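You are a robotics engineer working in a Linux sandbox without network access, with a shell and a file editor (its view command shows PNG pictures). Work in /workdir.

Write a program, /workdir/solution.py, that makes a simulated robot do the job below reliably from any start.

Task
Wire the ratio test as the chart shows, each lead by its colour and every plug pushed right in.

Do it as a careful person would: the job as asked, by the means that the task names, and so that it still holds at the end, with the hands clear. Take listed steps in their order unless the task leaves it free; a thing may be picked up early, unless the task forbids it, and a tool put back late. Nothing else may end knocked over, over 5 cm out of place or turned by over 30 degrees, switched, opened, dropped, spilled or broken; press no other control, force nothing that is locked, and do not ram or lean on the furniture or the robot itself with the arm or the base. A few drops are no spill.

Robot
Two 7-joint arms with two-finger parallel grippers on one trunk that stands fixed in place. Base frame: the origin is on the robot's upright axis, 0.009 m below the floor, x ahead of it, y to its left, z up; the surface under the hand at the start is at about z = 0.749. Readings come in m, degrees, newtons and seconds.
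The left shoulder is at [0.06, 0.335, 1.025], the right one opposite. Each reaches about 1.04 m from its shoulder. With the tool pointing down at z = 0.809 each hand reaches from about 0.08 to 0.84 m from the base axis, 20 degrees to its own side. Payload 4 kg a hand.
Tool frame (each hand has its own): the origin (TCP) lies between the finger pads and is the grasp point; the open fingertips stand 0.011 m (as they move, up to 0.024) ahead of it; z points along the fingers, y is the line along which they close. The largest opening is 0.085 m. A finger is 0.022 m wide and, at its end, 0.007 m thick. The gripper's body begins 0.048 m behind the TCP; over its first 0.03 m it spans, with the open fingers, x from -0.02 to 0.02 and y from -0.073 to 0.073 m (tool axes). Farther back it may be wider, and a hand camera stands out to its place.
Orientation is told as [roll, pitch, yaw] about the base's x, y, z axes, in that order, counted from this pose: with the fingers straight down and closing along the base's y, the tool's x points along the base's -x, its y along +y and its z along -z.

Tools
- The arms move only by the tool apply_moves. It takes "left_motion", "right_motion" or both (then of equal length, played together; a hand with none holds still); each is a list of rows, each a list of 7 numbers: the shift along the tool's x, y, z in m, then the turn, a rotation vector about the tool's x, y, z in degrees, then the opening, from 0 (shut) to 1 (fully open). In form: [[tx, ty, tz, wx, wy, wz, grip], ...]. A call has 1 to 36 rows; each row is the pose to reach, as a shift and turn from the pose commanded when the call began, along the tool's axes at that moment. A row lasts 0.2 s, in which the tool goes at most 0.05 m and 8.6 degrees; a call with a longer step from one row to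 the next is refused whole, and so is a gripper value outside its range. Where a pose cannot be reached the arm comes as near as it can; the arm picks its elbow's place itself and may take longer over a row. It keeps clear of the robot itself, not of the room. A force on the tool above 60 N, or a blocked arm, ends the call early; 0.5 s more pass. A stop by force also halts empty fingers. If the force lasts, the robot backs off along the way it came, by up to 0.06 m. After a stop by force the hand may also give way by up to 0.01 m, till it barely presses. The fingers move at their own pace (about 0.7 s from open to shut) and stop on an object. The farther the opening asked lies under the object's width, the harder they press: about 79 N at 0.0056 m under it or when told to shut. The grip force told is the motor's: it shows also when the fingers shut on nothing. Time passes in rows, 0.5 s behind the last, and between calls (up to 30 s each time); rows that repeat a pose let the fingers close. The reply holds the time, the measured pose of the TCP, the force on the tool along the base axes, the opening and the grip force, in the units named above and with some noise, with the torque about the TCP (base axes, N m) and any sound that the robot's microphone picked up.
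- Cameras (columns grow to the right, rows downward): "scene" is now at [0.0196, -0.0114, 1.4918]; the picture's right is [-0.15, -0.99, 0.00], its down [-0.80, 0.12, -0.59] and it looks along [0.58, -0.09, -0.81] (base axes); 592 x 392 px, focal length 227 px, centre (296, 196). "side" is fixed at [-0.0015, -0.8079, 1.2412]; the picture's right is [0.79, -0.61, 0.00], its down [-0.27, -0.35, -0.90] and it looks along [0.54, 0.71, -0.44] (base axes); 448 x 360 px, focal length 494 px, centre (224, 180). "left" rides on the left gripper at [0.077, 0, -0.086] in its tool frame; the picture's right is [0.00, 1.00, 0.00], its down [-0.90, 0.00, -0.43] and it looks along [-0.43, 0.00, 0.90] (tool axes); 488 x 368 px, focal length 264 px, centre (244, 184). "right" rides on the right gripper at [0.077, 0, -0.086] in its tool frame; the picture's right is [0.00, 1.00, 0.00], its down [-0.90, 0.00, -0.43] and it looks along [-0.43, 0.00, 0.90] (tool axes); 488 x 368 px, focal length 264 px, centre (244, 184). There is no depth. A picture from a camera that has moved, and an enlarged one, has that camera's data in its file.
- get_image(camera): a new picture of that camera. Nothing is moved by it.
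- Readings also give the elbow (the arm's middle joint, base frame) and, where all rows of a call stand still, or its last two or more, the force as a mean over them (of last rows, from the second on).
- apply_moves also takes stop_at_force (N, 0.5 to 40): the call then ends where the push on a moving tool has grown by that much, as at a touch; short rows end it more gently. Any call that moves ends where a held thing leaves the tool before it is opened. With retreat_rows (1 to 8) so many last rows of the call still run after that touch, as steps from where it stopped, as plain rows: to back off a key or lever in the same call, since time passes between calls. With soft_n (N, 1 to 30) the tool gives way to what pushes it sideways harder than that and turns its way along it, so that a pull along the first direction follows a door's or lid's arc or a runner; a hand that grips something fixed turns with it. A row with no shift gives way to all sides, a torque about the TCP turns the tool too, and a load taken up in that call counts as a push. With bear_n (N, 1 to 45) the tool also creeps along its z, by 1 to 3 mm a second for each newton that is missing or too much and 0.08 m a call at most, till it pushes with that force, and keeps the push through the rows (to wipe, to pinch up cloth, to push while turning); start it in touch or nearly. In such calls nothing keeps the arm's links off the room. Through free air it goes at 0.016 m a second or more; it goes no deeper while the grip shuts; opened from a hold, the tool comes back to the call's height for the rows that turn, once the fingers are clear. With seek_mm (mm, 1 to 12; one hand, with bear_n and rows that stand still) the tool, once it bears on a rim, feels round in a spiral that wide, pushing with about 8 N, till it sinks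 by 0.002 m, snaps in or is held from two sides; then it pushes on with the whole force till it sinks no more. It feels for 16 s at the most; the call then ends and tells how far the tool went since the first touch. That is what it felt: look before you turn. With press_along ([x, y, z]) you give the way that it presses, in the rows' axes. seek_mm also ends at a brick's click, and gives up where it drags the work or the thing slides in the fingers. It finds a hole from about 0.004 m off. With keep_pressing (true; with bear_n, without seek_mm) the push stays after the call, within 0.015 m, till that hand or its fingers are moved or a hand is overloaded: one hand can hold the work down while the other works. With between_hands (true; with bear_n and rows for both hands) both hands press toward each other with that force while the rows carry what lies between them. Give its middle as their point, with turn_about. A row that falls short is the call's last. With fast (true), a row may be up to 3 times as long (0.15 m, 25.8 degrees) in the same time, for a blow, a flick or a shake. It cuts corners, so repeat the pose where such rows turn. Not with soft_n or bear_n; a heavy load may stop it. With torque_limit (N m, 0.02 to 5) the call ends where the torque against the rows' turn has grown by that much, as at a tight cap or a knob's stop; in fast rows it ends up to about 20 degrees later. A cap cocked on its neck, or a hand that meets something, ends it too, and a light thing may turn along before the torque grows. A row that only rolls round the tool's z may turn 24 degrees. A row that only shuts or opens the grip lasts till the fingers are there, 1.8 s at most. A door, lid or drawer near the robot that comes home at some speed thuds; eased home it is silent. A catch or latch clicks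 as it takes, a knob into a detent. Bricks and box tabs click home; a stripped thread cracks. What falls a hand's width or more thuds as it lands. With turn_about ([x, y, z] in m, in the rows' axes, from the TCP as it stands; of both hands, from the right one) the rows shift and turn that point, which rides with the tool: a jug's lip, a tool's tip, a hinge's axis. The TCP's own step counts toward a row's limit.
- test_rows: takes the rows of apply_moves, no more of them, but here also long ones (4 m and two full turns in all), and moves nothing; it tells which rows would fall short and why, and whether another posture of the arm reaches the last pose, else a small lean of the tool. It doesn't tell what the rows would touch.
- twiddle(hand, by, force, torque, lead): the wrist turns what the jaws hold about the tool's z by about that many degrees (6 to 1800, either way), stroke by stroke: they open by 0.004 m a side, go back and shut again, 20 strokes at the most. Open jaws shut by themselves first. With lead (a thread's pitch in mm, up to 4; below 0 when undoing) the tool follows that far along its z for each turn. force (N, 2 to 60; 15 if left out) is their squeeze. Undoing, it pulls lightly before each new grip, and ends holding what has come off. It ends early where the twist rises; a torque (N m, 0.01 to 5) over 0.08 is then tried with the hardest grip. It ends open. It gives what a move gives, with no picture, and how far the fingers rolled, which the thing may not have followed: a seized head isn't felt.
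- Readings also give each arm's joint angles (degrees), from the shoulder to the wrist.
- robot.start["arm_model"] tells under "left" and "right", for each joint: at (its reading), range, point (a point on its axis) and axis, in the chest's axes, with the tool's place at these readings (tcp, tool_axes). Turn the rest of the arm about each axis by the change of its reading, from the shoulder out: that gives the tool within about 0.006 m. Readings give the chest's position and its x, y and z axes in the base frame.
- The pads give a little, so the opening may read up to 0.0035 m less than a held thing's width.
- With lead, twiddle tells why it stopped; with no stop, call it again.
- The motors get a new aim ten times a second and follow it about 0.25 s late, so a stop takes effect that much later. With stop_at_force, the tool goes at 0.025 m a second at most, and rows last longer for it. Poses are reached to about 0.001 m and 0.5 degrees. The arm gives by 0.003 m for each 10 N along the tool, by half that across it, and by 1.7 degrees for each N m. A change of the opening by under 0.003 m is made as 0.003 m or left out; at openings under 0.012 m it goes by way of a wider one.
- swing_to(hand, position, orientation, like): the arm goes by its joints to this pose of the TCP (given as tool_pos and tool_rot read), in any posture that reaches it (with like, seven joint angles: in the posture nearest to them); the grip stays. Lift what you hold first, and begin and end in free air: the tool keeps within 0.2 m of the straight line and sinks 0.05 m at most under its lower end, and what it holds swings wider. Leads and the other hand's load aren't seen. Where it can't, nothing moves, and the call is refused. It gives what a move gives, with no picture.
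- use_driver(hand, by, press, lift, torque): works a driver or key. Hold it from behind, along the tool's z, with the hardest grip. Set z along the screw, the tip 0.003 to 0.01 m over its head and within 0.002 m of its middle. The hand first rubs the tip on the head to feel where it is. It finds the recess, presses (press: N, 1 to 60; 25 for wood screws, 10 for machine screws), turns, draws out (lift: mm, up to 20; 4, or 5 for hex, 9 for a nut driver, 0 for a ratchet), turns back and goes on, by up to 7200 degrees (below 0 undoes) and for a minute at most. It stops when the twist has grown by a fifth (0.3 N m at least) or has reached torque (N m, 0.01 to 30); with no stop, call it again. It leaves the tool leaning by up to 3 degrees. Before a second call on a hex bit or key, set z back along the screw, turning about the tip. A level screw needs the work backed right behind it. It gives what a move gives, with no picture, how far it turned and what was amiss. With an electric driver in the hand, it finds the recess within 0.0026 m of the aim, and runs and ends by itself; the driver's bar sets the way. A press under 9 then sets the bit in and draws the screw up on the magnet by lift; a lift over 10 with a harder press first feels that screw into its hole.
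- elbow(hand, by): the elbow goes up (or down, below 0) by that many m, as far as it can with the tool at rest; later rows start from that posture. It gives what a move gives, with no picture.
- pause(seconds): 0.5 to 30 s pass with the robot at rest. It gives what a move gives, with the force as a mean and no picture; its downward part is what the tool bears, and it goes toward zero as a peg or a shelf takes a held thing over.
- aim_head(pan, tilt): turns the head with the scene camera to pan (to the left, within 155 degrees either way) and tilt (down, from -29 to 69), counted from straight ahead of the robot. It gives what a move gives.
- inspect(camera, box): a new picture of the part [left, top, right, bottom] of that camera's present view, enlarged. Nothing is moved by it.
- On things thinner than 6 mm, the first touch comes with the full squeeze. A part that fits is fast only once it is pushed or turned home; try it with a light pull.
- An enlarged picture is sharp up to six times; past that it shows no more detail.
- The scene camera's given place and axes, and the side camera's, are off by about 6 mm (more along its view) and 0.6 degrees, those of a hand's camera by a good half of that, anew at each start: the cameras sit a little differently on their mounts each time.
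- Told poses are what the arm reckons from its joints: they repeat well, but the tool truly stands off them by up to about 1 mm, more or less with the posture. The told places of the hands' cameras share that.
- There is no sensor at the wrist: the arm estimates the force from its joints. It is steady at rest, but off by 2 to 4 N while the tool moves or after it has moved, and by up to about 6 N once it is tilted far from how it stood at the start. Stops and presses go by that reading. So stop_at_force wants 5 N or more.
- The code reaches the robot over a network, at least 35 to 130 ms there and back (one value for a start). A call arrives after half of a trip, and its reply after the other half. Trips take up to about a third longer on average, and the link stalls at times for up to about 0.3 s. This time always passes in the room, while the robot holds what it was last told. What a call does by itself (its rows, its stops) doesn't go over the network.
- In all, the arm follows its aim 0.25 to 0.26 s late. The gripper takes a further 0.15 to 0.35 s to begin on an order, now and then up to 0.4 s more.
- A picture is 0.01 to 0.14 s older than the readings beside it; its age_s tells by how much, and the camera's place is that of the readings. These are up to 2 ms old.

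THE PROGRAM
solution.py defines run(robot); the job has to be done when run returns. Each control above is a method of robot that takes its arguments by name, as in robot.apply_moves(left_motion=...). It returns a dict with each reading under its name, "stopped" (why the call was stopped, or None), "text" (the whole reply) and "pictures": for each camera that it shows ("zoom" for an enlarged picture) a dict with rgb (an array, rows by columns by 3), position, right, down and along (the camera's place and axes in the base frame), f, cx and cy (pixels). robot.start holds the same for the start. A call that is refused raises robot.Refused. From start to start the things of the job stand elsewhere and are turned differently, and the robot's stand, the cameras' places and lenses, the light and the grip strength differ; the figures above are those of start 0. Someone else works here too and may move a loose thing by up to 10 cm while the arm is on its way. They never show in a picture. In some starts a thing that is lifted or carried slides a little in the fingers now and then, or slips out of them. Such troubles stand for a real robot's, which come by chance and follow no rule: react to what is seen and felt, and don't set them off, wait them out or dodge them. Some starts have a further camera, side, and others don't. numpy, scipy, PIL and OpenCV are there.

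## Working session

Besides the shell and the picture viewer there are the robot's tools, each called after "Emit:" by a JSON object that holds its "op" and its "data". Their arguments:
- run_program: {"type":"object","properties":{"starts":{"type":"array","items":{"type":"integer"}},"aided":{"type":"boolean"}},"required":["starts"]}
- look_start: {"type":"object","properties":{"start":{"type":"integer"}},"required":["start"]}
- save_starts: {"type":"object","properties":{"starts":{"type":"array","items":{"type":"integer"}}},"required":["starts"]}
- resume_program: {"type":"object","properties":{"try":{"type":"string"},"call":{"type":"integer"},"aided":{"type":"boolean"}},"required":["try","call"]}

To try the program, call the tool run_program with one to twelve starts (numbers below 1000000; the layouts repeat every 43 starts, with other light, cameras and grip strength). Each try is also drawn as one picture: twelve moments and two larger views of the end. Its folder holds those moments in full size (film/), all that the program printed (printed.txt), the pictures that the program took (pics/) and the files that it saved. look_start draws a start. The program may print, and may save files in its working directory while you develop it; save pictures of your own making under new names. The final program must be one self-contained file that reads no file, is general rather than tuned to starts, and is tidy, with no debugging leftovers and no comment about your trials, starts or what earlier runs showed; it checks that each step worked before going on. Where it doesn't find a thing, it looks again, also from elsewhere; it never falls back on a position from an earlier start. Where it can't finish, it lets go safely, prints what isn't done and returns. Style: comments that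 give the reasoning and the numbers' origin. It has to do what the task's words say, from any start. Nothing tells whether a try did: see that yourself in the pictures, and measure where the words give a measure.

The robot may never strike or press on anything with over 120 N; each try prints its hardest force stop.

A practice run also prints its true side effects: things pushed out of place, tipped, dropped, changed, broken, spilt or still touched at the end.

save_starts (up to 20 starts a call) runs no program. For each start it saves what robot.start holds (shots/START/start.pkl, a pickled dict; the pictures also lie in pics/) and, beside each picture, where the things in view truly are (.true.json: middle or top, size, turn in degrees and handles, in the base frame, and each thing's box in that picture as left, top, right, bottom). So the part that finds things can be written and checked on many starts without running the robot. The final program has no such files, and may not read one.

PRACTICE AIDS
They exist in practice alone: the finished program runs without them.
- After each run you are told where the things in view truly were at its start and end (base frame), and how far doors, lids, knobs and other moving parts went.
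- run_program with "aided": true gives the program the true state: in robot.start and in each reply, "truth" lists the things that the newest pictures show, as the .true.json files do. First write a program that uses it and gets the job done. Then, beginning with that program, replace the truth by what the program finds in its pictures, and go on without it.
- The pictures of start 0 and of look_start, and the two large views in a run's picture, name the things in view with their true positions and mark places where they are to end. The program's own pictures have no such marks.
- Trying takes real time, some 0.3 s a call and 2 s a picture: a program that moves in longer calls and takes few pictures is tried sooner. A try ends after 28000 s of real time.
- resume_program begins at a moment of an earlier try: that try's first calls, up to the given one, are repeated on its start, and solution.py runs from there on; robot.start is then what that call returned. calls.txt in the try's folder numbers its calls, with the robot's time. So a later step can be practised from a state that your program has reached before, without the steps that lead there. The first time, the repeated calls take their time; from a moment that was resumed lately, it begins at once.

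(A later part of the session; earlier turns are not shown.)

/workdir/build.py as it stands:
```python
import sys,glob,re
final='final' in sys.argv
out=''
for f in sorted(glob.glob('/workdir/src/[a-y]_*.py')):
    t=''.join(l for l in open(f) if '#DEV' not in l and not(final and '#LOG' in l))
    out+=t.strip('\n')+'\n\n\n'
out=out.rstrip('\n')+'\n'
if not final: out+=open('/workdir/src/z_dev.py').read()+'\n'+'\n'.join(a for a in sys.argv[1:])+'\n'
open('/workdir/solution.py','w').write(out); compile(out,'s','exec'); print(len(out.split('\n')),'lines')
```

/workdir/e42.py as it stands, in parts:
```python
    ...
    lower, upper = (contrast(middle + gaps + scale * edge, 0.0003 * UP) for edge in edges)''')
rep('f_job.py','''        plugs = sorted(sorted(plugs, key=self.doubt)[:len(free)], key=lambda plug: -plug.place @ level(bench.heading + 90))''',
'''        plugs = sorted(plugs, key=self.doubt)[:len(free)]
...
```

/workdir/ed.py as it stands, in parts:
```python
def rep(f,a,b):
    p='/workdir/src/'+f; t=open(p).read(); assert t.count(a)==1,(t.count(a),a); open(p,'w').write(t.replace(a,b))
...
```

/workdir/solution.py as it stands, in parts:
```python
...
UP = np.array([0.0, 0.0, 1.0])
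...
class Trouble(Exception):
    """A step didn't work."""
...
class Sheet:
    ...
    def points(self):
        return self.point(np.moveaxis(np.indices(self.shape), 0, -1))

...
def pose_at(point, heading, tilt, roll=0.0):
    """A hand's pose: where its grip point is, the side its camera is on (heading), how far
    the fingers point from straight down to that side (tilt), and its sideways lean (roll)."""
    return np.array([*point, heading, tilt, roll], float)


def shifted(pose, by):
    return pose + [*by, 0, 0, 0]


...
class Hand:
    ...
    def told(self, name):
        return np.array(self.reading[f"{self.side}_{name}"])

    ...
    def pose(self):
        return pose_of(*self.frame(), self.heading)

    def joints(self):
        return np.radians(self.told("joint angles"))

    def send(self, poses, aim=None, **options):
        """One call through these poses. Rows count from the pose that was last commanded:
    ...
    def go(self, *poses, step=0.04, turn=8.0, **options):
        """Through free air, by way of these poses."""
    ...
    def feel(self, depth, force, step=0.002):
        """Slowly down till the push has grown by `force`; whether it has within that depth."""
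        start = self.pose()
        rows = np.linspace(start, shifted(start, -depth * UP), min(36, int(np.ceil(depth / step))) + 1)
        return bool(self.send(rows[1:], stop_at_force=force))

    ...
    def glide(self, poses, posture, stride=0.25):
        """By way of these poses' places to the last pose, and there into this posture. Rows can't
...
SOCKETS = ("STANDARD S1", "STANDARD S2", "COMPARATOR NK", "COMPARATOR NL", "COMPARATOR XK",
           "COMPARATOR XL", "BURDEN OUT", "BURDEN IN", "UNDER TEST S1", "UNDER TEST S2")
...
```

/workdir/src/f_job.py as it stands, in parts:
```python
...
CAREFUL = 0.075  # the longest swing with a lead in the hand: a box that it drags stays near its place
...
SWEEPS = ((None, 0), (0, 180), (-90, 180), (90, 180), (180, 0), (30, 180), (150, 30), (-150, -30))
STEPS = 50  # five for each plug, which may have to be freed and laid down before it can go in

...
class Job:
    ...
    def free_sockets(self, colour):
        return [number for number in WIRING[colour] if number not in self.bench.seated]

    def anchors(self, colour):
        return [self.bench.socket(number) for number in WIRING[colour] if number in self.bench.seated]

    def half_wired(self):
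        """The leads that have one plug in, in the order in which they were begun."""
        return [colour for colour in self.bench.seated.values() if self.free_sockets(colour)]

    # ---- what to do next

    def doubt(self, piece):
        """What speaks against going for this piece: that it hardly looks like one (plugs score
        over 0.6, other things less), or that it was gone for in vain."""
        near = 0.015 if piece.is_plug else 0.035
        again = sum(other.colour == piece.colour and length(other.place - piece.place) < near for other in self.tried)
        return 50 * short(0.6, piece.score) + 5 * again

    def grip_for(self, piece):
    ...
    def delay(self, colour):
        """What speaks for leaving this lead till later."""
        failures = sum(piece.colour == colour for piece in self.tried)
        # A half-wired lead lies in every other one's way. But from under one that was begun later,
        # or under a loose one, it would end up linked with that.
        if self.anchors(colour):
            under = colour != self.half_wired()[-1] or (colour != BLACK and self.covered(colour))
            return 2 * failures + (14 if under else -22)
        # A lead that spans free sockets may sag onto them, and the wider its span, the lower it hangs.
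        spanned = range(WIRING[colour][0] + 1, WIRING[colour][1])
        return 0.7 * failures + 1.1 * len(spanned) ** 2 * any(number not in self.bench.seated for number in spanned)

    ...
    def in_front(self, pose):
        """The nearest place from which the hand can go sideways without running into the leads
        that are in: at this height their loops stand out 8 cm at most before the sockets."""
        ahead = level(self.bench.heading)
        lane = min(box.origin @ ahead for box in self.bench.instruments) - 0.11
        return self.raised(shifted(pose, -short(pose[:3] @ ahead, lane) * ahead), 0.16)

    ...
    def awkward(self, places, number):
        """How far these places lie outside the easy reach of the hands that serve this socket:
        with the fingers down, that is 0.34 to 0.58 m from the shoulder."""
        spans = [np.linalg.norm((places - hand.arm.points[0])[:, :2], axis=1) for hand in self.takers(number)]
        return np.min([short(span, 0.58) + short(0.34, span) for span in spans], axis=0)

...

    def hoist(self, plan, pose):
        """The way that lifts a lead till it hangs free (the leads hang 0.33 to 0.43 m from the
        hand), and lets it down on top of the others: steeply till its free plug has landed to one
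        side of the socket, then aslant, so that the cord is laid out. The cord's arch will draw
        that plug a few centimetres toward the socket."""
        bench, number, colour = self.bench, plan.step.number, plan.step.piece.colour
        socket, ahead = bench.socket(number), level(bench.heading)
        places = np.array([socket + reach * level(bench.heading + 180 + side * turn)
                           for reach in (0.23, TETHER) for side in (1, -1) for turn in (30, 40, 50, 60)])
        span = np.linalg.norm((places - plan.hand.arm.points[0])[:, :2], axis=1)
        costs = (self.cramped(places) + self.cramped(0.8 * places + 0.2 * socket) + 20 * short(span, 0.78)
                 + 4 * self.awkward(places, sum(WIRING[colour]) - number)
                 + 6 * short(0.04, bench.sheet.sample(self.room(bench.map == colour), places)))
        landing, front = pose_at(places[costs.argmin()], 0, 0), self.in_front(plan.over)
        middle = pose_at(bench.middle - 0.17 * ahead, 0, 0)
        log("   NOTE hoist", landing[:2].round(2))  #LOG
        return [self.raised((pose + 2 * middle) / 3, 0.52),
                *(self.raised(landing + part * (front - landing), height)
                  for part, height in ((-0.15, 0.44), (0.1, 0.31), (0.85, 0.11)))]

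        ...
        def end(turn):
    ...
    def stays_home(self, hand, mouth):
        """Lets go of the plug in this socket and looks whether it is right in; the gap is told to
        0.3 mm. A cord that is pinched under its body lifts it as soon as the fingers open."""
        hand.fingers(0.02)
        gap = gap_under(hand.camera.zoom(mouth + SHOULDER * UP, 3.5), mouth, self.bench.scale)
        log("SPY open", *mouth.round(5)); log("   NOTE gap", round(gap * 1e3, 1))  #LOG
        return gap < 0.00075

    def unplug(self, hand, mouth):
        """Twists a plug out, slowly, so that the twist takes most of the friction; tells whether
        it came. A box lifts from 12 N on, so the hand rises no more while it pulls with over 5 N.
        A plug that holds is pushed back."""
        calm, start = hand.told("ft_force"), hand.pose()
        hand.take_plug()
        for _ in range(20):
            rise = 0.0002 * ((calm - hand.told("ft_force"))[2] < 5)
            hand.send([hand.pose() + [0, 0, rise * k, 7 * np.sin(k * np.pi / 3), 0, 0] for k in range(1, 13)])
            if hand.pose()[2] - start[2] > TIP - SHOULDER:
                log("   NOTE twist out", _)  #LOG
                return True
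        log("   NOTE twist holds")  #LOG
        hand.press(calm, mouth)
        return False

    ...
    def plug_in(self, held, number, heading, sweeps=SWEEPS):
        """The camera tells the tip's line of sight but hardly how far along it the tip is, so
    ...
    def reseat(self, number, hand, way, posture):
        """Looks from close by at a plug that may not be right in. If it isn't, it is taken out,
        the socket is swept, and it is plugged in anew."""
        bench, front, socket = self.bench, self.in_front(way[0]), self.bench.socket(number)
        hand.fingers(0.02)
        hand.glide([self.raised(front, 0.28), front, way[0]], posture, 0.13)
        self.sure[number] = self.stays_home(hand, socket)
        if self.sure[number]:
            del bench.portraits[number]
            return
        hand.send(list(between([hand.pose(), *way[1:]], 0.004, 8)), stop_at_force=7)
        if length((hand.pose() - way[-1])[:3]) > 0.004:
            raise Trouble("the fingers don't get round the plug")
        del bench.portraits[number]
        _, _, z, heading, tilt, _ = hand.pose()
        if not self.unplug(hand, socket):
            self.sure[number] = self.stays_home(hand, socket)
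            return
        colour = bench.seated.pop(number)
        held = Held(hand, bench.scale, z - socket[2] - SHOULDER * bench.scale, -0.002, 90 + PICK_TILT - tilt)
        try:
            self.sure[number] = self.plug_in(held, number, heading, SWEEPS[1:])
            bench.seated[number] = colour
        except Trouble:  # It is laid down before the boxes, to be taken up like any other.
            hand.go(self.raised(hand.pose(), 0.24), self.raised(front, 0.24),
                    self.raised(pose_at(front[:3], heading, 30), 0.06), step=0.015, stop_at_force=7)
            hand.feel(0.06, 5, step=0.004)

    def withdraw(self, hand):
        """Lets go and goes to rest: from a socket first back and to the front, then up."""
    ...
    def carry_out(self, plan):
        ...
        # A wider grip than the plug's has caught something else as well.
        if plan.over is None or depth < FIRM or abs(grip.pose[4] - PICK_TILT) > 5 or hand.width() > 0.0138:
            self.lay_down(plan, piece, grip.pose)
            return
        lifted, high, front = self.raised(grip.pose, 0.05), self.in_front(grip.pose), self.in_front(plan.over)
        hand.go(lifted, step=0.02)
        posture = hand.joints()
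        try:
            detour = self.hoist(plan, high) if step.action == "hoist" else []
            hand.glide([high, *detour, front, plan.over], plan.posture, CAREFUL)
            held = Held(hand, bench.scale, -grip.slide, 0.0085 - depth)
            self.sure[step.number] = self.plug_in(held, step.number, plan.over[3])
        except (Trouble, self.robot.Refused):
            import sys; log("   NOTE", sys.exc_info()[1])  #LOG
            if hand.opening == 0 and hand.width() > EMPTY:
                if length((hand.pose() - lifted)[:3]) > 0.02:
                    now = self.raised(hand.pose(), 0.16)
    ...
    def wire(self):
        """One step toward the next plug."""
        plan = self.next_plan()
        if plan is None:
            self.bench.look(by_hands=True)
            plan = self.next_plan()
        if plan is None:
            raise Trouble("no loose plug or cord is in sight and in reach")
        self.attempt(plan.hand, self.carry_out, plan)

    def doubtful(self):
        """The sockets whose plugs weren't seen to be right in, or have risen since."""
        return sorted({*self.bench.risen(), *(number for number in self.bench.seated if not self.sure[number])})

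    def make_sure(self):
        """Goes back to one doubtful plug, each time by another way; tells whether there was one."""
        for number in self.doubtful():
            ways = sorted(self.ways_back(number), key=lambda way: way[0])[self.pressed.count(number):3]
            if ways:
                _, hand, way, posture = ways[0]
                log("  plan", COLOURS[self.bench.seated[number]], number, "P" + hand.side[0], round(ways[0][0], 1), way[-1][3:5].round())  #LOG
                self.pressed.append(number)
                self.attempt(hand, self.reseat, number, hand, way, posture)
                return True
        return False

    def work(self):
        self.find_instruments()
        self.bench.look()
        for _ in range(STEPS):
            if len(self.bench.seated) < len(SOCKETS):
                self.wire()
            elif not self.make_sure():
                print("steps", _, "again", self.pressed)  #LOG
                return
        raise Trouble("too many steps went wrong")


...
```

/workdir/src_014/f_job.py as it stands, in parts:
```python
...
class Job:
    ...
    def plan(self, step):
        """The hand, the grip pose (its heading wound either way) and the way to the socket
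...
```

```bash
cd /workdir && cp -r src src_043 && python3 sm.py 042_start93 | cut -c1-150; grep -c "NOTE refused" runs/042_*/log.txt | cut -d_ -f2 | tr '\n' ' '
```

```text
== 042_start93 39
1 146|33 white 6 l -14.6 [0.55 0.21] [274 0 16.] -8 n[1 0] -2 0.68 t-2.1/119 lay [-0.06 0. 0. ]
6 404|71 black 3 l -17.8 [0.53 0.09] [167 0 0.] 4 n[-3 -2] -8 0.77 t-0.6/112 lay [-0.1 0.15 0. ]
11 656|108 yellow None Rl -11.8 [0.58 0.23] [205 0 30.] False rake 9.0 rake 9.2
12 679|112 yellow None Rl -8.5 [0.57 0.19] [-86 0 30.] False rake -1.3 rake -2.4
13 702|116 yellow None Rl -2.1 [0.58 0.15] [-86 0 30.] False rake -0.0 rake -2.6
14 726|120 yellow None Rl 0.2 [0.57 0.19] [-86 0 30.] False rake -0.8 rake -2.2
15 749|124 yellow None Rl 2.4 [0.57 0.23] [218 0 30.] False rake 9.8 rake 9.5
16 771|128 yellow None Rl 6.1 [0.58 0.11] [-86 0 30.] False rake 0.1 rake -2.6
17 796|132 yellow None Rl 9.5 [0.58 0.08] [-86 0 30.] False rake 0.4 rake -2.6
18 822|136 yellow None Rl 12.0 [0.58 0.23] [205 0 30.] False rake 8.7 rake 8.9
19 845|140 yellow None Rl 15.4 [0.57 0.19] [-86 0 30.] False rake -0.8 rake -2.5
20 868|144 yellow None Rl 17.2 [0.58 0.15] [-86 0 30.] False rake -1.1 rake -2.6
21 892|148 yellow None Rl 20.7 [0.58 0.11] [-86 0 30.] False rake 0.0 rake -2.4
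22 917|152 yellow None Rl 24.3 [0.58 0.08] [-86 0 30.] False rake 0.5 rake -2.4
23 943|156 yellow None Rl 28.0 [0.57 0.19] [-86 0 30.] False rake -1.0 rake -2.7
24 966|160 yellow None Rl 30.0 [0.58 0.15] [-86 0 30.] False rake -1.3 rake -2.6
25 990|164 yellow None Rl 32.0 [0.57 0.23] [223 0 30.] False rake 8.8 rake 8.9
26 1013|168 yellow None Rl 35.4 [0.58 0.11] [-86 0 30.] False rake 1.1 rake -2.5
27 1038|172 yellow None Rl 38.9 [0.58 0.08] [-86 0 30.] False rake 0.7 rake -2.7
28 1064|176 yellow None Rl 42.8 [0.57 0.23] [222 0 30.] False rake 8.6 rake 8.7
29 1087|180 yellow None Rl 45.0 [0.57 0.19] [-86 0 30.] False rake -0.0 rake -2.5
30 1110|184 yellow None Rl 46.6 [0.58 0.15] [-86 0 30.] False rake -0.5 rake -2.5
31 1134|188 yellow None Rl 50.4 [0.58 0.11] [-86 0 30.] False rake 1.1 rake -2.5
32 1159|192 yellow None Rl 53.8 [0.58 0.08] [-86 0 30.] False rake 0.3 rake -2.8
33 1184|196 yellow None Rl 57.8 [0.57 0.19] [-86 0 30.] False rake 0.1 rake -2.3
34 1207|200 yellow None Rl 59.6 [0.58 0.15] [-86 0 30.] False rake 0.1 rake -2.4
35 1231|204 yellow None Rl 61.7 [0.57 0.23] [221 0 30.] False rake 8.9 rake 9.0
36 1253|208 yellow None Rl 65.1 [0.58 0.11] [-86 0 30.] False rake 1.3 rake 1.1
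37 1277|212 yellow None Rl 67.3 [0.58 0.08] [-86 0 30.] False rake 0.8 rake 0.8
start106/log.txt:0 start114/log.txt:1 start87/log.txt:0 start88/log.txt:0 start89/log.txt:1 start90/log.txt:0 start91/log.txt:0 start92/log.txt:0 start93/log.txt:0 start97/log.txt:0 
```

```bash
cd /workdir && cat pv.py | head -20; python3 pv.py 2 042_start93:107,108,139,140 && python3 - <<'E'
import cv2,numpy as np
a=[cv2.imread(f'/workdir/runs/042_start93/d{n}_map.png')[50:260,230:600] for n in (108,140,212)]
m=np.hstack(a); p=cv2.imread('/workdir/v/a.png'); p=cv2.resize(p,(m.shape[1],p.shape[0]*m.shape[1]//p.shape[1]))
cv2.imwrite('/workdir/v/a.png',np.vstack([p,m]))
E
```

```text
from dv import *
import sys
ims=[]
for a in sys.argv[2:]:
    s,n=a.split(':'); P=pics(s); ims+=[cv2.resize(P[int(i)]['rgb'],(500,340),interpolation=cv2.INTER_AREA) for i in n.split(',')]
c=int(sys.argv[1]); ims+=[0*ims[0]]*(-len(ims)%c)
cv2.imwrite('v/a.png',np.vstack([np.hstack(ims[i:i+c]) for i in range(0,len(ims),c)])[...,::-1])
```

View /workdir/v/a.png

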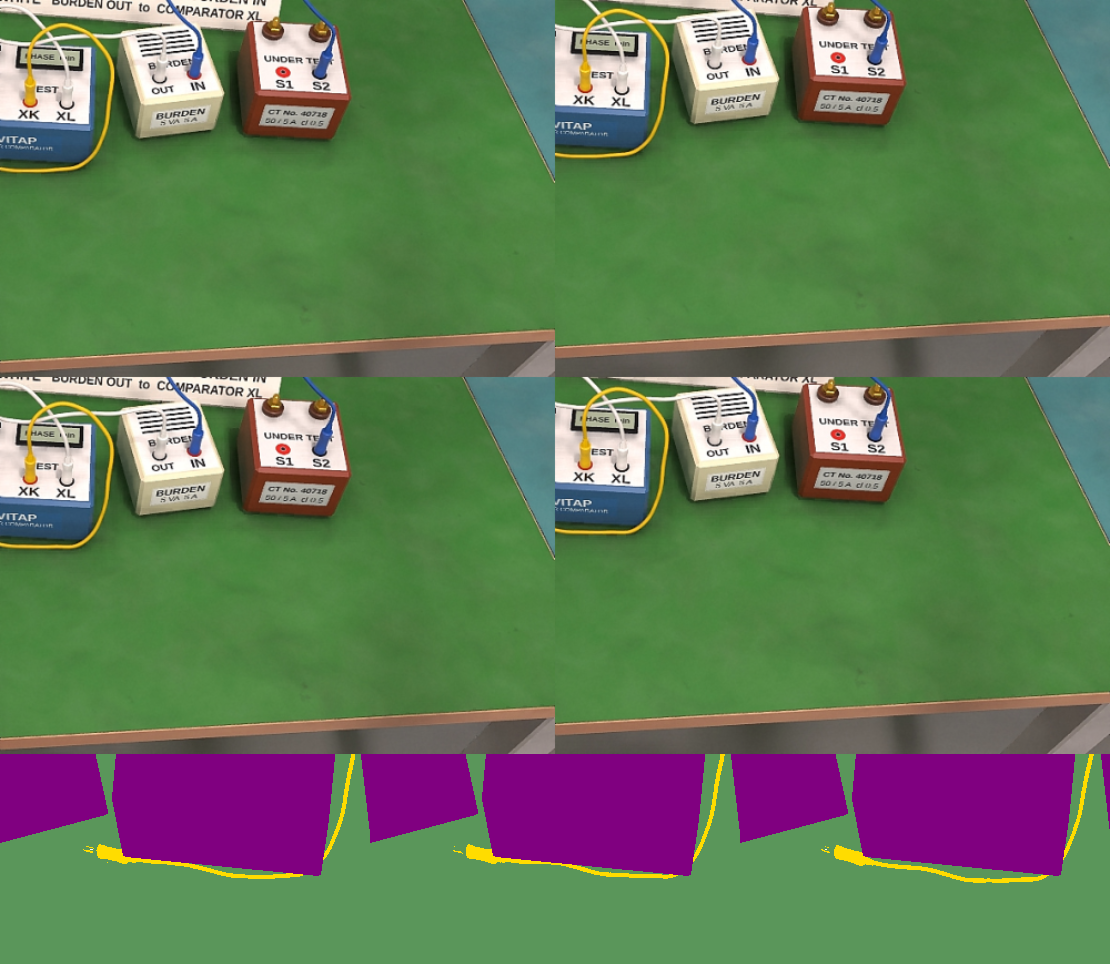

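```bash
cd /workdir && cat > e43.py <<'E'
from ed import *
rep('f_job.py','''STEPS = 50  # five for each plug, which may have to be freed and laid down before it can go in''',
'''PATIENCE = 6  # steps for one plug: twice what it takes to rake it free, lay it down and put it in''')
rep('f_job.py','range(STEPS)','range(PATIENCE * len(SOCKETS))')
rep('f_job.py','''    # ---- what to do next
''','''    def failures(self, colour):
        return sum(piece.colour == colour for piece in self.tried)

    # ---- what to do next
''')
rep('f_job.py','''        failures = sum(piece.colour == colour for piece in self.tried)
        # A half''','''        failures = self.failures(colour)
        # A half''')
rep('f_job.py','def hoist(self, plan, pose):','def hoist(self, hand, colour, number, pose, front):')
rep('f_job.py','''        that plug a few centimetres toward the socket."""
        bench, number, colour = self.bench, plan.step.number, plan.step.piece.colour
''','''        that plug a few centimetres toward the socket. The way leads from `pose` to `front`."""
        bench = self.bench
''')
rep('f_job.py','(places - plan.hand.arm.points[0])','(places - hand.arm.points[0])')
rep('f_job.py','''        landing, front = pose_at(places[costs.argmin()], 0, 0), self.in_front(plan.over)
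        middle = pose_at(bench.middle - 0.17 * ahead, 0, 0)
''','''        landing, middle = pose_at(places[costs.argmin()], 0, 0), pose_at(bench.middle - 0.17 * ahead, 0, 0)
''')
rep('f_job.py','self.hoist(plan, high)','self.hoist(hand, piece.colour, step.number, high, front)')
rep('f_job.py','''        """Looks from close by at a plug that may not be right in. If it isn't, it is taken out,
        the socket is swept, and it is plugged in anew."""
        bench, front, socket = self.bench, self.in_front(way[0]), self.bench.socket(number)
''','''        """Takes this socket's plug out and puts it in anew. If the lead is half wired, it is hoisted
        meanwhile, to free its other end. Else the socket is swept, unless a close look finds the
        plug right in after all."""
        bench, front, socket = self.bench, self.in_front(way[0]), self.bench.socket(number)
        colour = bench.seated[number]
        stuck = colour in self.half_wired()
''')
rep('f_job.py','''        if self.sure[number]:
            del''','''        if self.sure[number] and not stuck:
            del''')
rep('f_job.py','''        colour = bench.seated.pop(number)
''','''        del bench.seated[number]
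        self.tried = [piece for piece in self.tried if piece.colour != colour]
''')
rep('f_job.py','''            self.sure[number] = self.plug_in(held, number, heading, SWEEPS[1:])
''','''            if stuck:
                over = shifted(hand.pose(), 0.05 * UP)
                hand.go(over, step=0.015)
                hand.glide([*self.hoist(hand, colour, number, over, front), front, over], hand.joints(), CAREFUL)
            self.sure[number] = self.plug_in(held, number, heading, SWEEPS if stuck else SWEEPS[1:])
''')
rep('f_job.py','''            hand.feel(0.06, 5, step=0.004)
''','''            hand.feel(0.06, 5, step=0.004)
            raise
''')
rep('f_job.py','''        """One step toward the next plug."""''','''        """One step toward the next plug. A lead whose second plug can't be got at is begun anew."""''')
rep('f_job.py','''        if plan is None:
            raise Trouble("no loose''','''        if self.go_back([number for number, colour in self.bench.seated.items()
                         if self.free_sockets(colour) and (plan is None or self.failures(colour) >= PATIENCE)]):
            return
        if plan is None:
            raise Trouble("no loose''')
rep('f_job.py','''    def make_sure(self):
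        """Goes back to one doubtful plug, each time by another way; tells whether there was one."""
        for number in self.doubtful():''','''    def go_back(self, numbers):
        """Reseats the plug in one of these sockets, each time by another way; tells whether a way was left."""
        for number in numbers:''')
rep('f_job.py','self.make_sure()','self.go_back(self.doubtful())')
E
python3 e43.py && python3 build.py && cat >> solution.py <<'E'
_gb = Job.go_back
def _forced(self, numbers):
    return _gb(self, numbers or [n for n, c in self.bench.seated.items() if self.free_sockets(c) and n not in self.pressed])
Job.go_back = _forced
E
```

```text
2100 lines
```

Emit:
{"op": "run_program", "data": {"starts": [93,94,95], "aided": true}}

```text
start 93: the program ran to its end; ended at 1432 s after 1024 calls; force stops 0; side effects: none; picture: runs/043_start93/film.png
truly, at the start (base frame, m): red lead middle [0.493, -0.034, 0.743]; red plug middle [0.416, 0.177, 0.75], turned 155.0 degrees; red plug middle [0.547, -0.254, 0.746], turned 13.0 degrees; black lead middle [0.45, 0.067, 0.742]; black plug middle [0.444, 0.292, 0.746], turned 1.0 degrees; black plug middle [0.456, -0.159, 0.746], turned 1.0 degrees; yellow lead middle [0.573, 0.027, 0.742]; yellow plug middle [0.563, 0.272, 0.746], turned 2.0 degrees; yellow plug middle [0.583, -0.219, 0.746], turned 2.0 degrees; blue lead middle [0.421, 0.1, 0.743]; blue plug middle [0.317, 0.283, 0.746], turned 28.0 degrees; blue plug middle [0.491, -0.11, 0.746], turned 15.0 degrees; white lead middle [0.539, 0.025, 0.743]; white plug middle [0.548, 0.214, 0.746], turned -174.0 degrees; white plug middle [0.621, -0.143, 0.746], turned 35.0 degrees; transformer under test middle [0.718,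 -0.195, 0.789], turned -86.0 degrees
truly, at the end (base frame, m): red lead middle [0.679, 0.254, 0.836]; red plug middle [0.619, 0.329, 0.827], turned -36.0 degrees; red plug middle [0.614, 0.191, 0.818], turned -144.0 degrees; black lead middle [0.625, 0.277, 0.854]; black plug middle [0.635, 0.293, 0.827], turned 46.0 degrees; black plug middle [0.616, 0.151, 0.818], turned 73.0 degrees; yellow lead middle [0.661, -0.079, 0.854]; yellow plug middle [0.621, 0.093, 0.818], turned -139.0 degrees; yellow plug middle [0.692, -0.178, 0.827], turned -157.0 degrees; blue lead middle [0.688, -0.114, 0.829]; blue plug middle [0.685, -0.082, 0.818], turned -5.0 degrees; blue plug middle [0.695, -0.217, 0.827], turned 162.0 degrees; white lead middle [0.636, 0.054, 0.845]; white plug middle [0.674, -0.043, 0.818], turned -93.0 degrees; white plug middle [0.624, 0.053, 0.818], turned -148.0 degrees; rating plate middle [0.508, 0.802, 0.759], turned -79.0 degrees
steps 15 again [5, 2, 1, 9, 8]

start 94: the program ran to its end; ended at 1913 s after 1244 calls; force stops 0; side effects: none; picture: runs/043_start94/film.png
truly, at the start (base frame, m): red lead middle [0.391, -0.096, 0.742]; red plug middle [0.349, 0.112, 0.744], turned 30.0 degrees; red plug middle [0.356, -0.31, 0.744], turned -179.0 degrees; black lead middle [0.264, 0.039, 0.741]; black plug middle [0.295, 0.247, 0.744], turned -27.0 degrees; black plug middle [0.261, -0.167, 0.744], turned -137.0 degrees; yellow lead middle [0.397, -0.089, 0.741]; yellow plug middle [0.457, 0.145, 0.745], turned -44.0 degrees; yellow plug middle [0.399, -0.326, 0.744], turned -156.0 degrees; blue lead middle [0.331, -0.073, 0.74]; blue plug middle [0.322, 0.128, 0.744], turned -17.0 degrees; blue plug middle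 [0.282, -0.255, 0.744], turned -40.0 degrees; white lead middle [0.424, -0.024, 0.742]; white plug middle [0.405, 0.155, 0.745], turned -14.0 degrees; white plug middle [0.442, -0.206, 0.746], turned -100.0 degrees; transformer under test middle [0.544, -0.316, 0.788], turned -76.0 degrees
truly, at the end (base frame, m): red lead middle [0.553, 0.153, 0.846]; red plug middle [0.534, 0.247, 0.828], turned 65.0 degrees; red plug middle [0.522, 0.085, 0.818], turned 156.0 degrees; black lead middle [0.469, 0.124, 0.848]; black plug middle [0.524, 0.207, 0.828], turned -167.0 degrees; black plug middle [0.517, 0.044, 0.818], turned 151.0 degrees; yellow lead middle [0.505, -0.127, 0.853]; yellow plug middle [0.514, -0.303, 0.828], turned 159.0 degrees; yellow plug middle [0.51, -0.015, 0.818], turned 169.0 degrees; blue lead middle [0.516, -0.249, 0.824]; blue plug middle [0.485, -0.193, 0.818], turned -16.0 degrees; blue plug middle [0.524, -0.342, 0.828], turned 60.0 degrees; white lead middle [0.514, -0.067, 0.843]; white plug middle [0.505, -0.056, 0.818], turned 5.0 degrees; white plug middle [0.492, -0.153, 0.818], turned 35.0 degrees; rating plate middle [0.5, 0.697, 0.756], turned -89.0 degrees
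steps 17 again [7, 2, 5, 4, 3]

start 95: the program ran to its end; ended at 1693 s after 1160 calls; force stops 0; side effects: none; picture: runs/043_start95/film.png
truly, at the start (base frame, m): red lead middle [0.473, -0.058, 0.743]; red plug middle [0.482, 0.158, 0.746], turned -156.0 degrees; red plug middle [0.457, -0.281, 0.746], turned -4.0 degrees; black lead middle [0.392, -0.047, 0.744]; black plug middle [0.387, 0.167, 0.746], turned -3.0 degrees; black plug middle [0.423, -0.263, 0.746], turned 173.0 degrees; yellow lead middle [0.508, -0.073, 0.743]; yellow plug middle [0.512, 0.168, 0.746], turned -5.0 degrees; yellow plug middle [0.49, -0.305, 0.746], turned -4.0 degrees; blue lead middle [0.427, -0.009, 0.743]; blue plug middle [0.412, 0.213, 0.746], turned -163.0 degrees; blue plug middle [0.404, -0.234, 0.746], turned -3.0 degrees; white lead middle [0.557, -0.098, 0.743]; white plug middle [0.537, 0.102, 0.746], turned 12.0 degrees; white plug middle [0.515, -0.292, 0.746], turned -20.0 degrees; standard transformer middle [0.704, 0.208, 0.788], turned -92.0 degrees
truly, at the end (base frame, m): red lead middle [0.652, 0.125, 0.839]; red plug middle [0.68, 0.228, 0.826], turned 118.0 degrees; red plug middle [0.622, 0.093, 0.817], turned -174.0 degrees; black lead middle [0.662, 0.122, 0.843]; black plug middle [0.618, 0.054, 0.817], turned -23.0 degrees; yellow lead middle [0.638, -0.164, 0.86]; yellow plug middle [0.613, -0.003, 0.817], turned 17.0 degrees; yellow plug middle [0.601, -0.303, 0.826], turned 168.0 degrees; blue lead middle [0.603, -0.253, 0.937]; blue plug middle [0.636, -0.189, 0.817], turned -72.0 degrees; blue plug middle [0.599, -0.341, 0.826], turned -131.0 degrees; white lead middle [0.645, -0.096, 0.819]; white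 plug middle [0.61, -0.041, 0.817], turned 4.0 degrees; white plug middle [0.628, -0.151, 0.817], turned -62.0 degrees; resistor board middle [0.547, -0.819, 0.748], turned -94.0 degrees; rating plate middle [0.674, 0.705, 0.759], turned -94.0 degrees
steps 18 again [2, 1, 9, 5, 4, 9]
```

```bash
cd /workdir && for r in 93 94 95; do echo $r $(grep -o "NOTE \(gap\|twist\).*" runs/043_start$r/log.txt | sed 's/NOTE gap //; s/NOTE twist //; s/out /T/' | tr '\n' ' '); done; python3 pv.py 2 043_start95:-4,-3,-2,-1
```

```text
93 0.0 -0.2 T6 0.1 0.1 0.7 -0.1 T6 0.2 0.1 -0.0 -0.2 T6 0.0 0.1 0.2 -0.0 T7 0.1 0.5 0.4 0.4 T6 0.5 -1.0
94 0.9 2.8 T9 0.0 -0.3 T17 0.2 0.0 0.1 -0.2 T15 0.2 0.3 -0.1 -0.3 T12 0.0 0.8 0.0 0.1 -0.2 T7 0.0 0.4 0.1 -0.1 T13 0.1 0.0
95 -0.3 0.6 T7 0.8 0.4 0.1 -0.4 T7 0.2 0.2 -0.2 0.6 holds 3.7 0.0 0.4 0.2 -0.1 T8 0.2 0.0 0.3 0.1 T8 0.4 -0.1 -0.4
```

View /workdir/v/a.png

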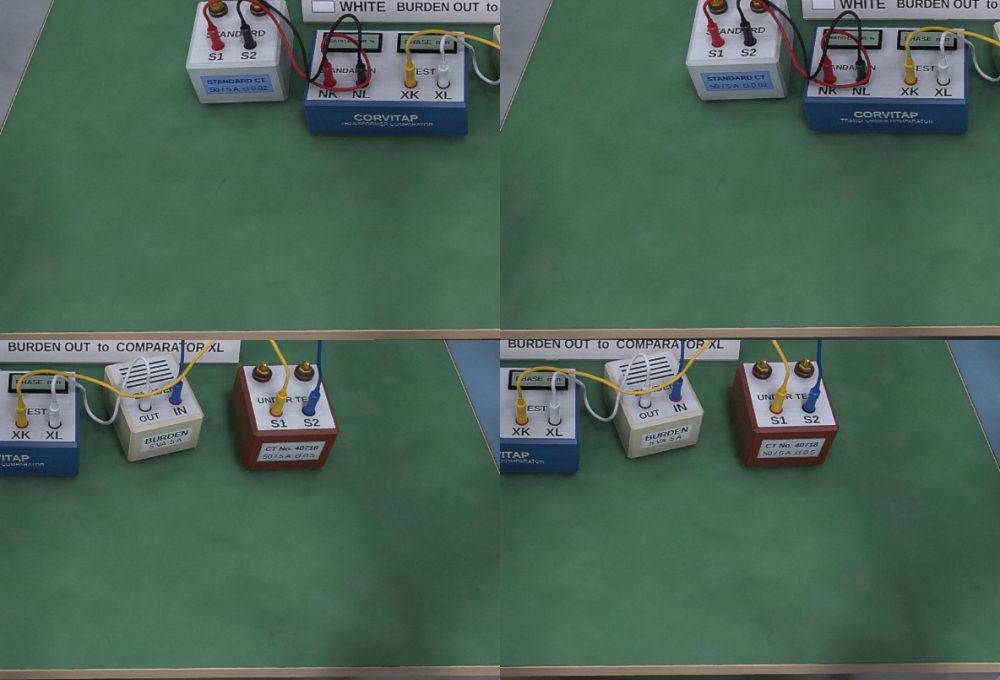

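```bash
cd /workdir && grep -B23 -A9 "twist holds" runs/043_start95/log.txt | python3 -c "
import sys,re
for l in sys.stdin:
    a=re.findall(r'\[([^\]]*)\]',l)
    if ' mv ' in l: print(round(float(a[1].split()[2])*1e3+float(a[2].split()[2]),1), a[3].split(), l.split(']')[-1][:40].strip(), end=' | ')
    else: print(l[9:40].strip(),end=' | ')
"
```

```text
NOTE gap 0.6 | 835.3 ['-1.1', '0.5', '-1.1'] 750.0 | 836.1 ['-1.7', '0.6', '-0.9'] 751.7 | 835.6 ['-3.3', '0.9', '-10.7'] 754.7 | 836.6 ['-4.1', '-2.2', '-8.7'] 757.7 | 836.7 ['-6.1', '-3.4', '-7.4'] 760.7 | 837.6 ['-5.2', '-3.6', '-7.'] 763.7 | 838.8 ['-6.2', '-2.6', '-5.4'] 766.7 | 839.9 ['-6.', '-2.9', '-6.'] 769.6 | 841.1 ['-4.8', '-1.9', '-8.'] 772.6 | 841.2 ['-6.4', '-2.7', '-7.'] 775.6 | 841.8 ['-5.4', '-3.1', '-6.6'] 778.6 | 842.4 ['-5.9', '-3.6', '-6.1'] 781.6 | 843.2 ['-6.7', '-5.7', '-5.7'] 784.6 | 843.7 ['-5.2', '-2.9', '-9.'] 787.6 | 844.2 ['-6.9', '-3.8', '-6.8'] 790.7 | 844.9 ['-7.2', '-2.8', '-6.'] 793.7 | 845.8 ['-5.7', '-3.6', '-9.2'] 796.8 | 846.4 ['-7.1', '-1.', '-6.9'] 799.8 | 847.6 ['-8.3', '-3.3', '-6.4'] 802.7 | 847.3 ['-8.7', '-4.6', '-4.4'] 805.7 | 849.1 ['-6.8', '-3.5', '-5.3'] 808.9 | 850.1 ['-7.2', '-2.2', '-8.8'] 812.0 | NOTE twist holds | 848.7 ['-8.9', '-4.', '-0.8'] 813.0 | 847.1 ['-9.6', '-5.4', '3.2'] 814.0 | 845.5 ['-10.2', '-5.', '6.4'] 815.0 | 843.6 ['-11.7', '-6.7', '8.1'] 816.0 | 840.3 ['-14.9', '-7.', '13.9'] 816.9 | 838.5 ['-14.9', '-5.2', '17.5'] 817.9 | 837.9 ['-13.', '-3.9', '26.'] 818.9 | 835.4 ['-9.7', '-4.8', '27.5'] 822.3 | 834.8 ['-9.8', '-3.4', '35.4'] 823.3 | 
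```

```bash
cd /workdir && cat > e44.py <<'E'
from ed import *
rep('f_job.py','''        it came. A box lifts from 12 N on, so the hand rises no more while it pulls with over 5 N.
        A plug that holds is pushed back."""''','''        it came. A box lifts from 12 N on, so the hand rises no more while it pulls with over 5 N,
        and it gives way to the side. A plug that holds is pushed back."""''')
rep('f_job.py','''        for _ in range(20):
            rise = 0.0002 * ((calm - hand.told("ft_force"))[2] < 5)
            hand.send([hand.pose() + [0, 0, rise * k, 7 * np.sin(k * np.pi / 3), 0, 0] for k in range(1, 13)])
''','''        for _ in range(40):
            push = hand.told("ft_force") - calm
            step = np.r_[0.00001 * push[:2], 0.0002 * (push[2] > -5)]
            hand.send([hand.pose() + [*k * step, 7 * np.sin(k * np.pi / 3), 0, 0] for k in range(1, 13)])
''')
E
python3 e44.py && python3 build.py && cat >> solution.py <<'E'
_gb = Job.go_back
def _forced(self, numbers):
    return _gb(self, numbers or [n for n, c in self.bench.seated.items() if self.free_sockets(c) and n not in self.pressed])
Job.go_back = _forced
E
```

```text
2101 lines
```

Emit:
{"op": "run_program", "data": {"starts": [95], "aided": true}}

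```text
start 95: the program ran to its end; ended at 1563 s after 1100 calls; force stops 0; side effects: none; picture: runs/044_start95/film.png
truly, at the start (base frame, m): red lead middle [0.473, -0.058, 0.743]; red plug middle [0.482, 0.158, 0.746], turned -156.0 degrees; red plug middle [0.457, -0.281, 0.746], turned -4.0 degrees; black lead middle [0.392, -0.047, 0.744]; black plug middle [0.387, 0.167, 0.746], turned -3.0 degrees; black plug middle [0.423, -0.263, 0.746], turned 173.0 degrees; yellow lead middle [0.508, -0.073, 0.743]; yellow plug middle [0.512, 0.168, 0.746], turned -5.0 degrees; yellow plug middle [0.49, -0.305, 0.746], turned -4.0 degrees; blue lead middle [0.427, -0.009, 0.743]; blue plug middle [0.412, 0.213, 0.746], turned -163.0 degrees; blue plug middle [0.404, -0.234, 0.746], turned -3.0 degrees; white lead middle [0.557, -0.098, 0.743]; white plug middle [0.537, 0.102, 0.746], turned 12.0 degrees; white plug middle [0.515, -0.292, 0.746], turned -20.0 degrees; standard transformer middle [0.704, 0.208, 0.788], turned -92.0 degrees
truly, at the end (base frame, m): red lead middle [0.646, 0.126, 0.84]; red plug middle [0.68, 0.228, 0.826], turned 66.0 degrees; red plug middle [0.622, 0.093, 0.817], turned -168.0 degrees; black lead middle [0.661, 0.125, 0.831]; black plug middle [0.618, 0.054, 0.817], turned -21.0 degrees; yellow lead middle [0.625, -0.144, 0.852]; yellow plug middle [0.613, -0.003, 0.817], turned 10.0 degrees; yellow plug middle [0.613, -0.292, 0.826], turned -121.0 degrees; blue lead middle [0.608, -0.295, 0.833]; blue plug middle [0.636, -0.192, 0.817], turned -3.0 degrees; blue plug middle [0.613, -0.331, 0.826], turned -87.0 degrees; white lead middle [0.672, -0.098, 0.83]; white plug middle [0.609, -0.042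, 0.817], turned -20.0 degrees; white plug middle [0.628, -0.154, 0.817], turned -64.0 degrees; resistor board middle [0.547, -0.819, 0.748], turned -94.0 degrees; rating plate middle [0.674, 0.705, 0.759], turned -94.0 degrees
steps 16 again [2, 1, 5, 7, 4]
```

```bash
cd /workdir && echo $(grep -o "NOTE \(gap\|twist\).*" runs/044_start95/log.txt | sed 's/NOTE gap //; s/NOTE twist //; s/out /T/' | tr '\n' ' '); grep -B2 "twist out" runs/044_start95/log.txt | grep -o "F \[[^]]*\]" | tr '\n' ' '
```

```text
-0.1 0.3 T7 0.6 0.0 -0.3 T8 -0.1 0.1 0.2 0.2 -0.2 T8 0.1 -0.1 0.0 -0.3 T11 -0.1 -0.0 0.2 -0.0 T9 0.2 0.2
F [1.3 1.9 0.9] F [1.2 0.6 2. ] F [1.2 0.6 1.4] F [0.9 0.4 1.1] F [1.7 1.1 3.3] F [1.5 1.3 2.6] F [-0.1 -1.6 -3.2] F [-0.5 -0.5 -4.2] F [0.2 1.1 2.9] F [0.7 0.6 1. ] 
```

```bash
cd /workdir && rm -rf src_044 && cp -r src src_044 && python3 build.py final && cp solution.py final_044.py && awk 'length>120{print FNR": "$0}' solution.py; python3 - <<'E'
import ast,re,collections,builtins
t=open('/workdir/solution.py').read(); tree=ast.parse(t)
loads=collections.Counter(n.id for n in ast.walk(tree) if isinstance(n,ast.Name) and isinstance(n.ctx,ast.Load))
attrs=collections.Counter(n.attr for n in ast.walk(tree) if isinstance(n,ast.Attribute) and isinstance(n.ctx,ast.Load))
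known=set(dir(builtins))
for n in ast.walk(tree):
    if isinstance(n,(ast.FunctionDef,ast.ClassDef)):
        known.add(n.name)
        if not loads[n.name] and not attrs[n.name] and n.name not in('__init__','run'): print('unused def',n.name)
    if isinstance(n,ast.Name) and isinstance(n.ctx,ast.Store): known.add(n.id)
    if isinstance(n,ast.arg): known.add(n.arg)
    if isinstance(n,ast.alias): known.add(n.asname or n.name)
    if isinstance(n,ast.ExceptHandler) and n.name: known.add(n.name)
print('undefined',set(loads)-known)
E
grep -n -i "open(\|truth\|#LOG\|#DEV\|trial\|earlier run\|at start" solution.py; sed -n '/    def attempt/,$p' solution.py
```

```text
2002 lines
undefined set()
    def attempt(self, hand, action, *arguments):
        """One step of one hand. Whether it works or not, the look after it shows what is left to do."""
        try:
            action(*arguments)
        except (Trouble, self.robot.Refused) as trouble:
            print(f"Looking again: {trouble}.")
        self.clear_off(hand)
        self.bench.look()

    def wire(self):
        """One step toward the next plug. A lead whose second plug can't be got at is begun anew."""
        plan = self.next_plan()
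        if plan is None:
            self.bench.look(by_hands=True)
            plan = self.next_plan()
        if self.go_back([number for number, colour in self.bench.seated.items()
                         if self.free_sockets(colour) and (plan is None or self.failures(colour) >= PATIENCE)]):
            return
        if plan is None:
            raise Trouble("no loose plug or cord is in sight and in reach")
        self.attempt(plan.hand, self.carry_out, plan)

    def doubtful(self):
        """The sockets whose plugs weren't seen to be right in, or have risen since."""
        return sorted({*self.bench.risen(), *(number for number in self.bench.seated if not self.sure[number])})

    def go_back(self, numbers):
        """Reseats the plug in one of these sockets, each time by another way; tells whether a way was left."""
        for number in numbers:
            ways = sorted(self.ways_back(number), key=lambda way: way[0])[self.pressed.count(number):3]
            if ways:
                _, hand, way, posture = ways[0]
                self.pressed.append(number)
                self.attempt(hand, self.reseat, number, hand, way, posture)
                return True
        return False

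    def work(self):
        self.find_instruments()
        self.bench.look()
        for _ in range(PATIENCE * len(SOCKETS)):
            if len(self.bench.seated) < len(SOCKETS):
                self.wire()
            elif not self.go_back(self.doubtful()):
                return
        raise Trouble("too many steps went wrong")


def run(robot):
    job = Job(robot)
    try:
        job.work()
    except (Trouble, robot.Refused) as trouble:
        missing = [f"{COLOURS[colour]} in {SOCKETS[number]}"
                   for colour in WIRING for number in job.free_sockets(colour)]
        print(f"Stopped: {trouble}. Not plugged in: {', '.join(missing) or 'nothing'}.")
    for number in job.doubtful():
        print(f"The plug in {SOCKETS[number]} may not be right in.")
```

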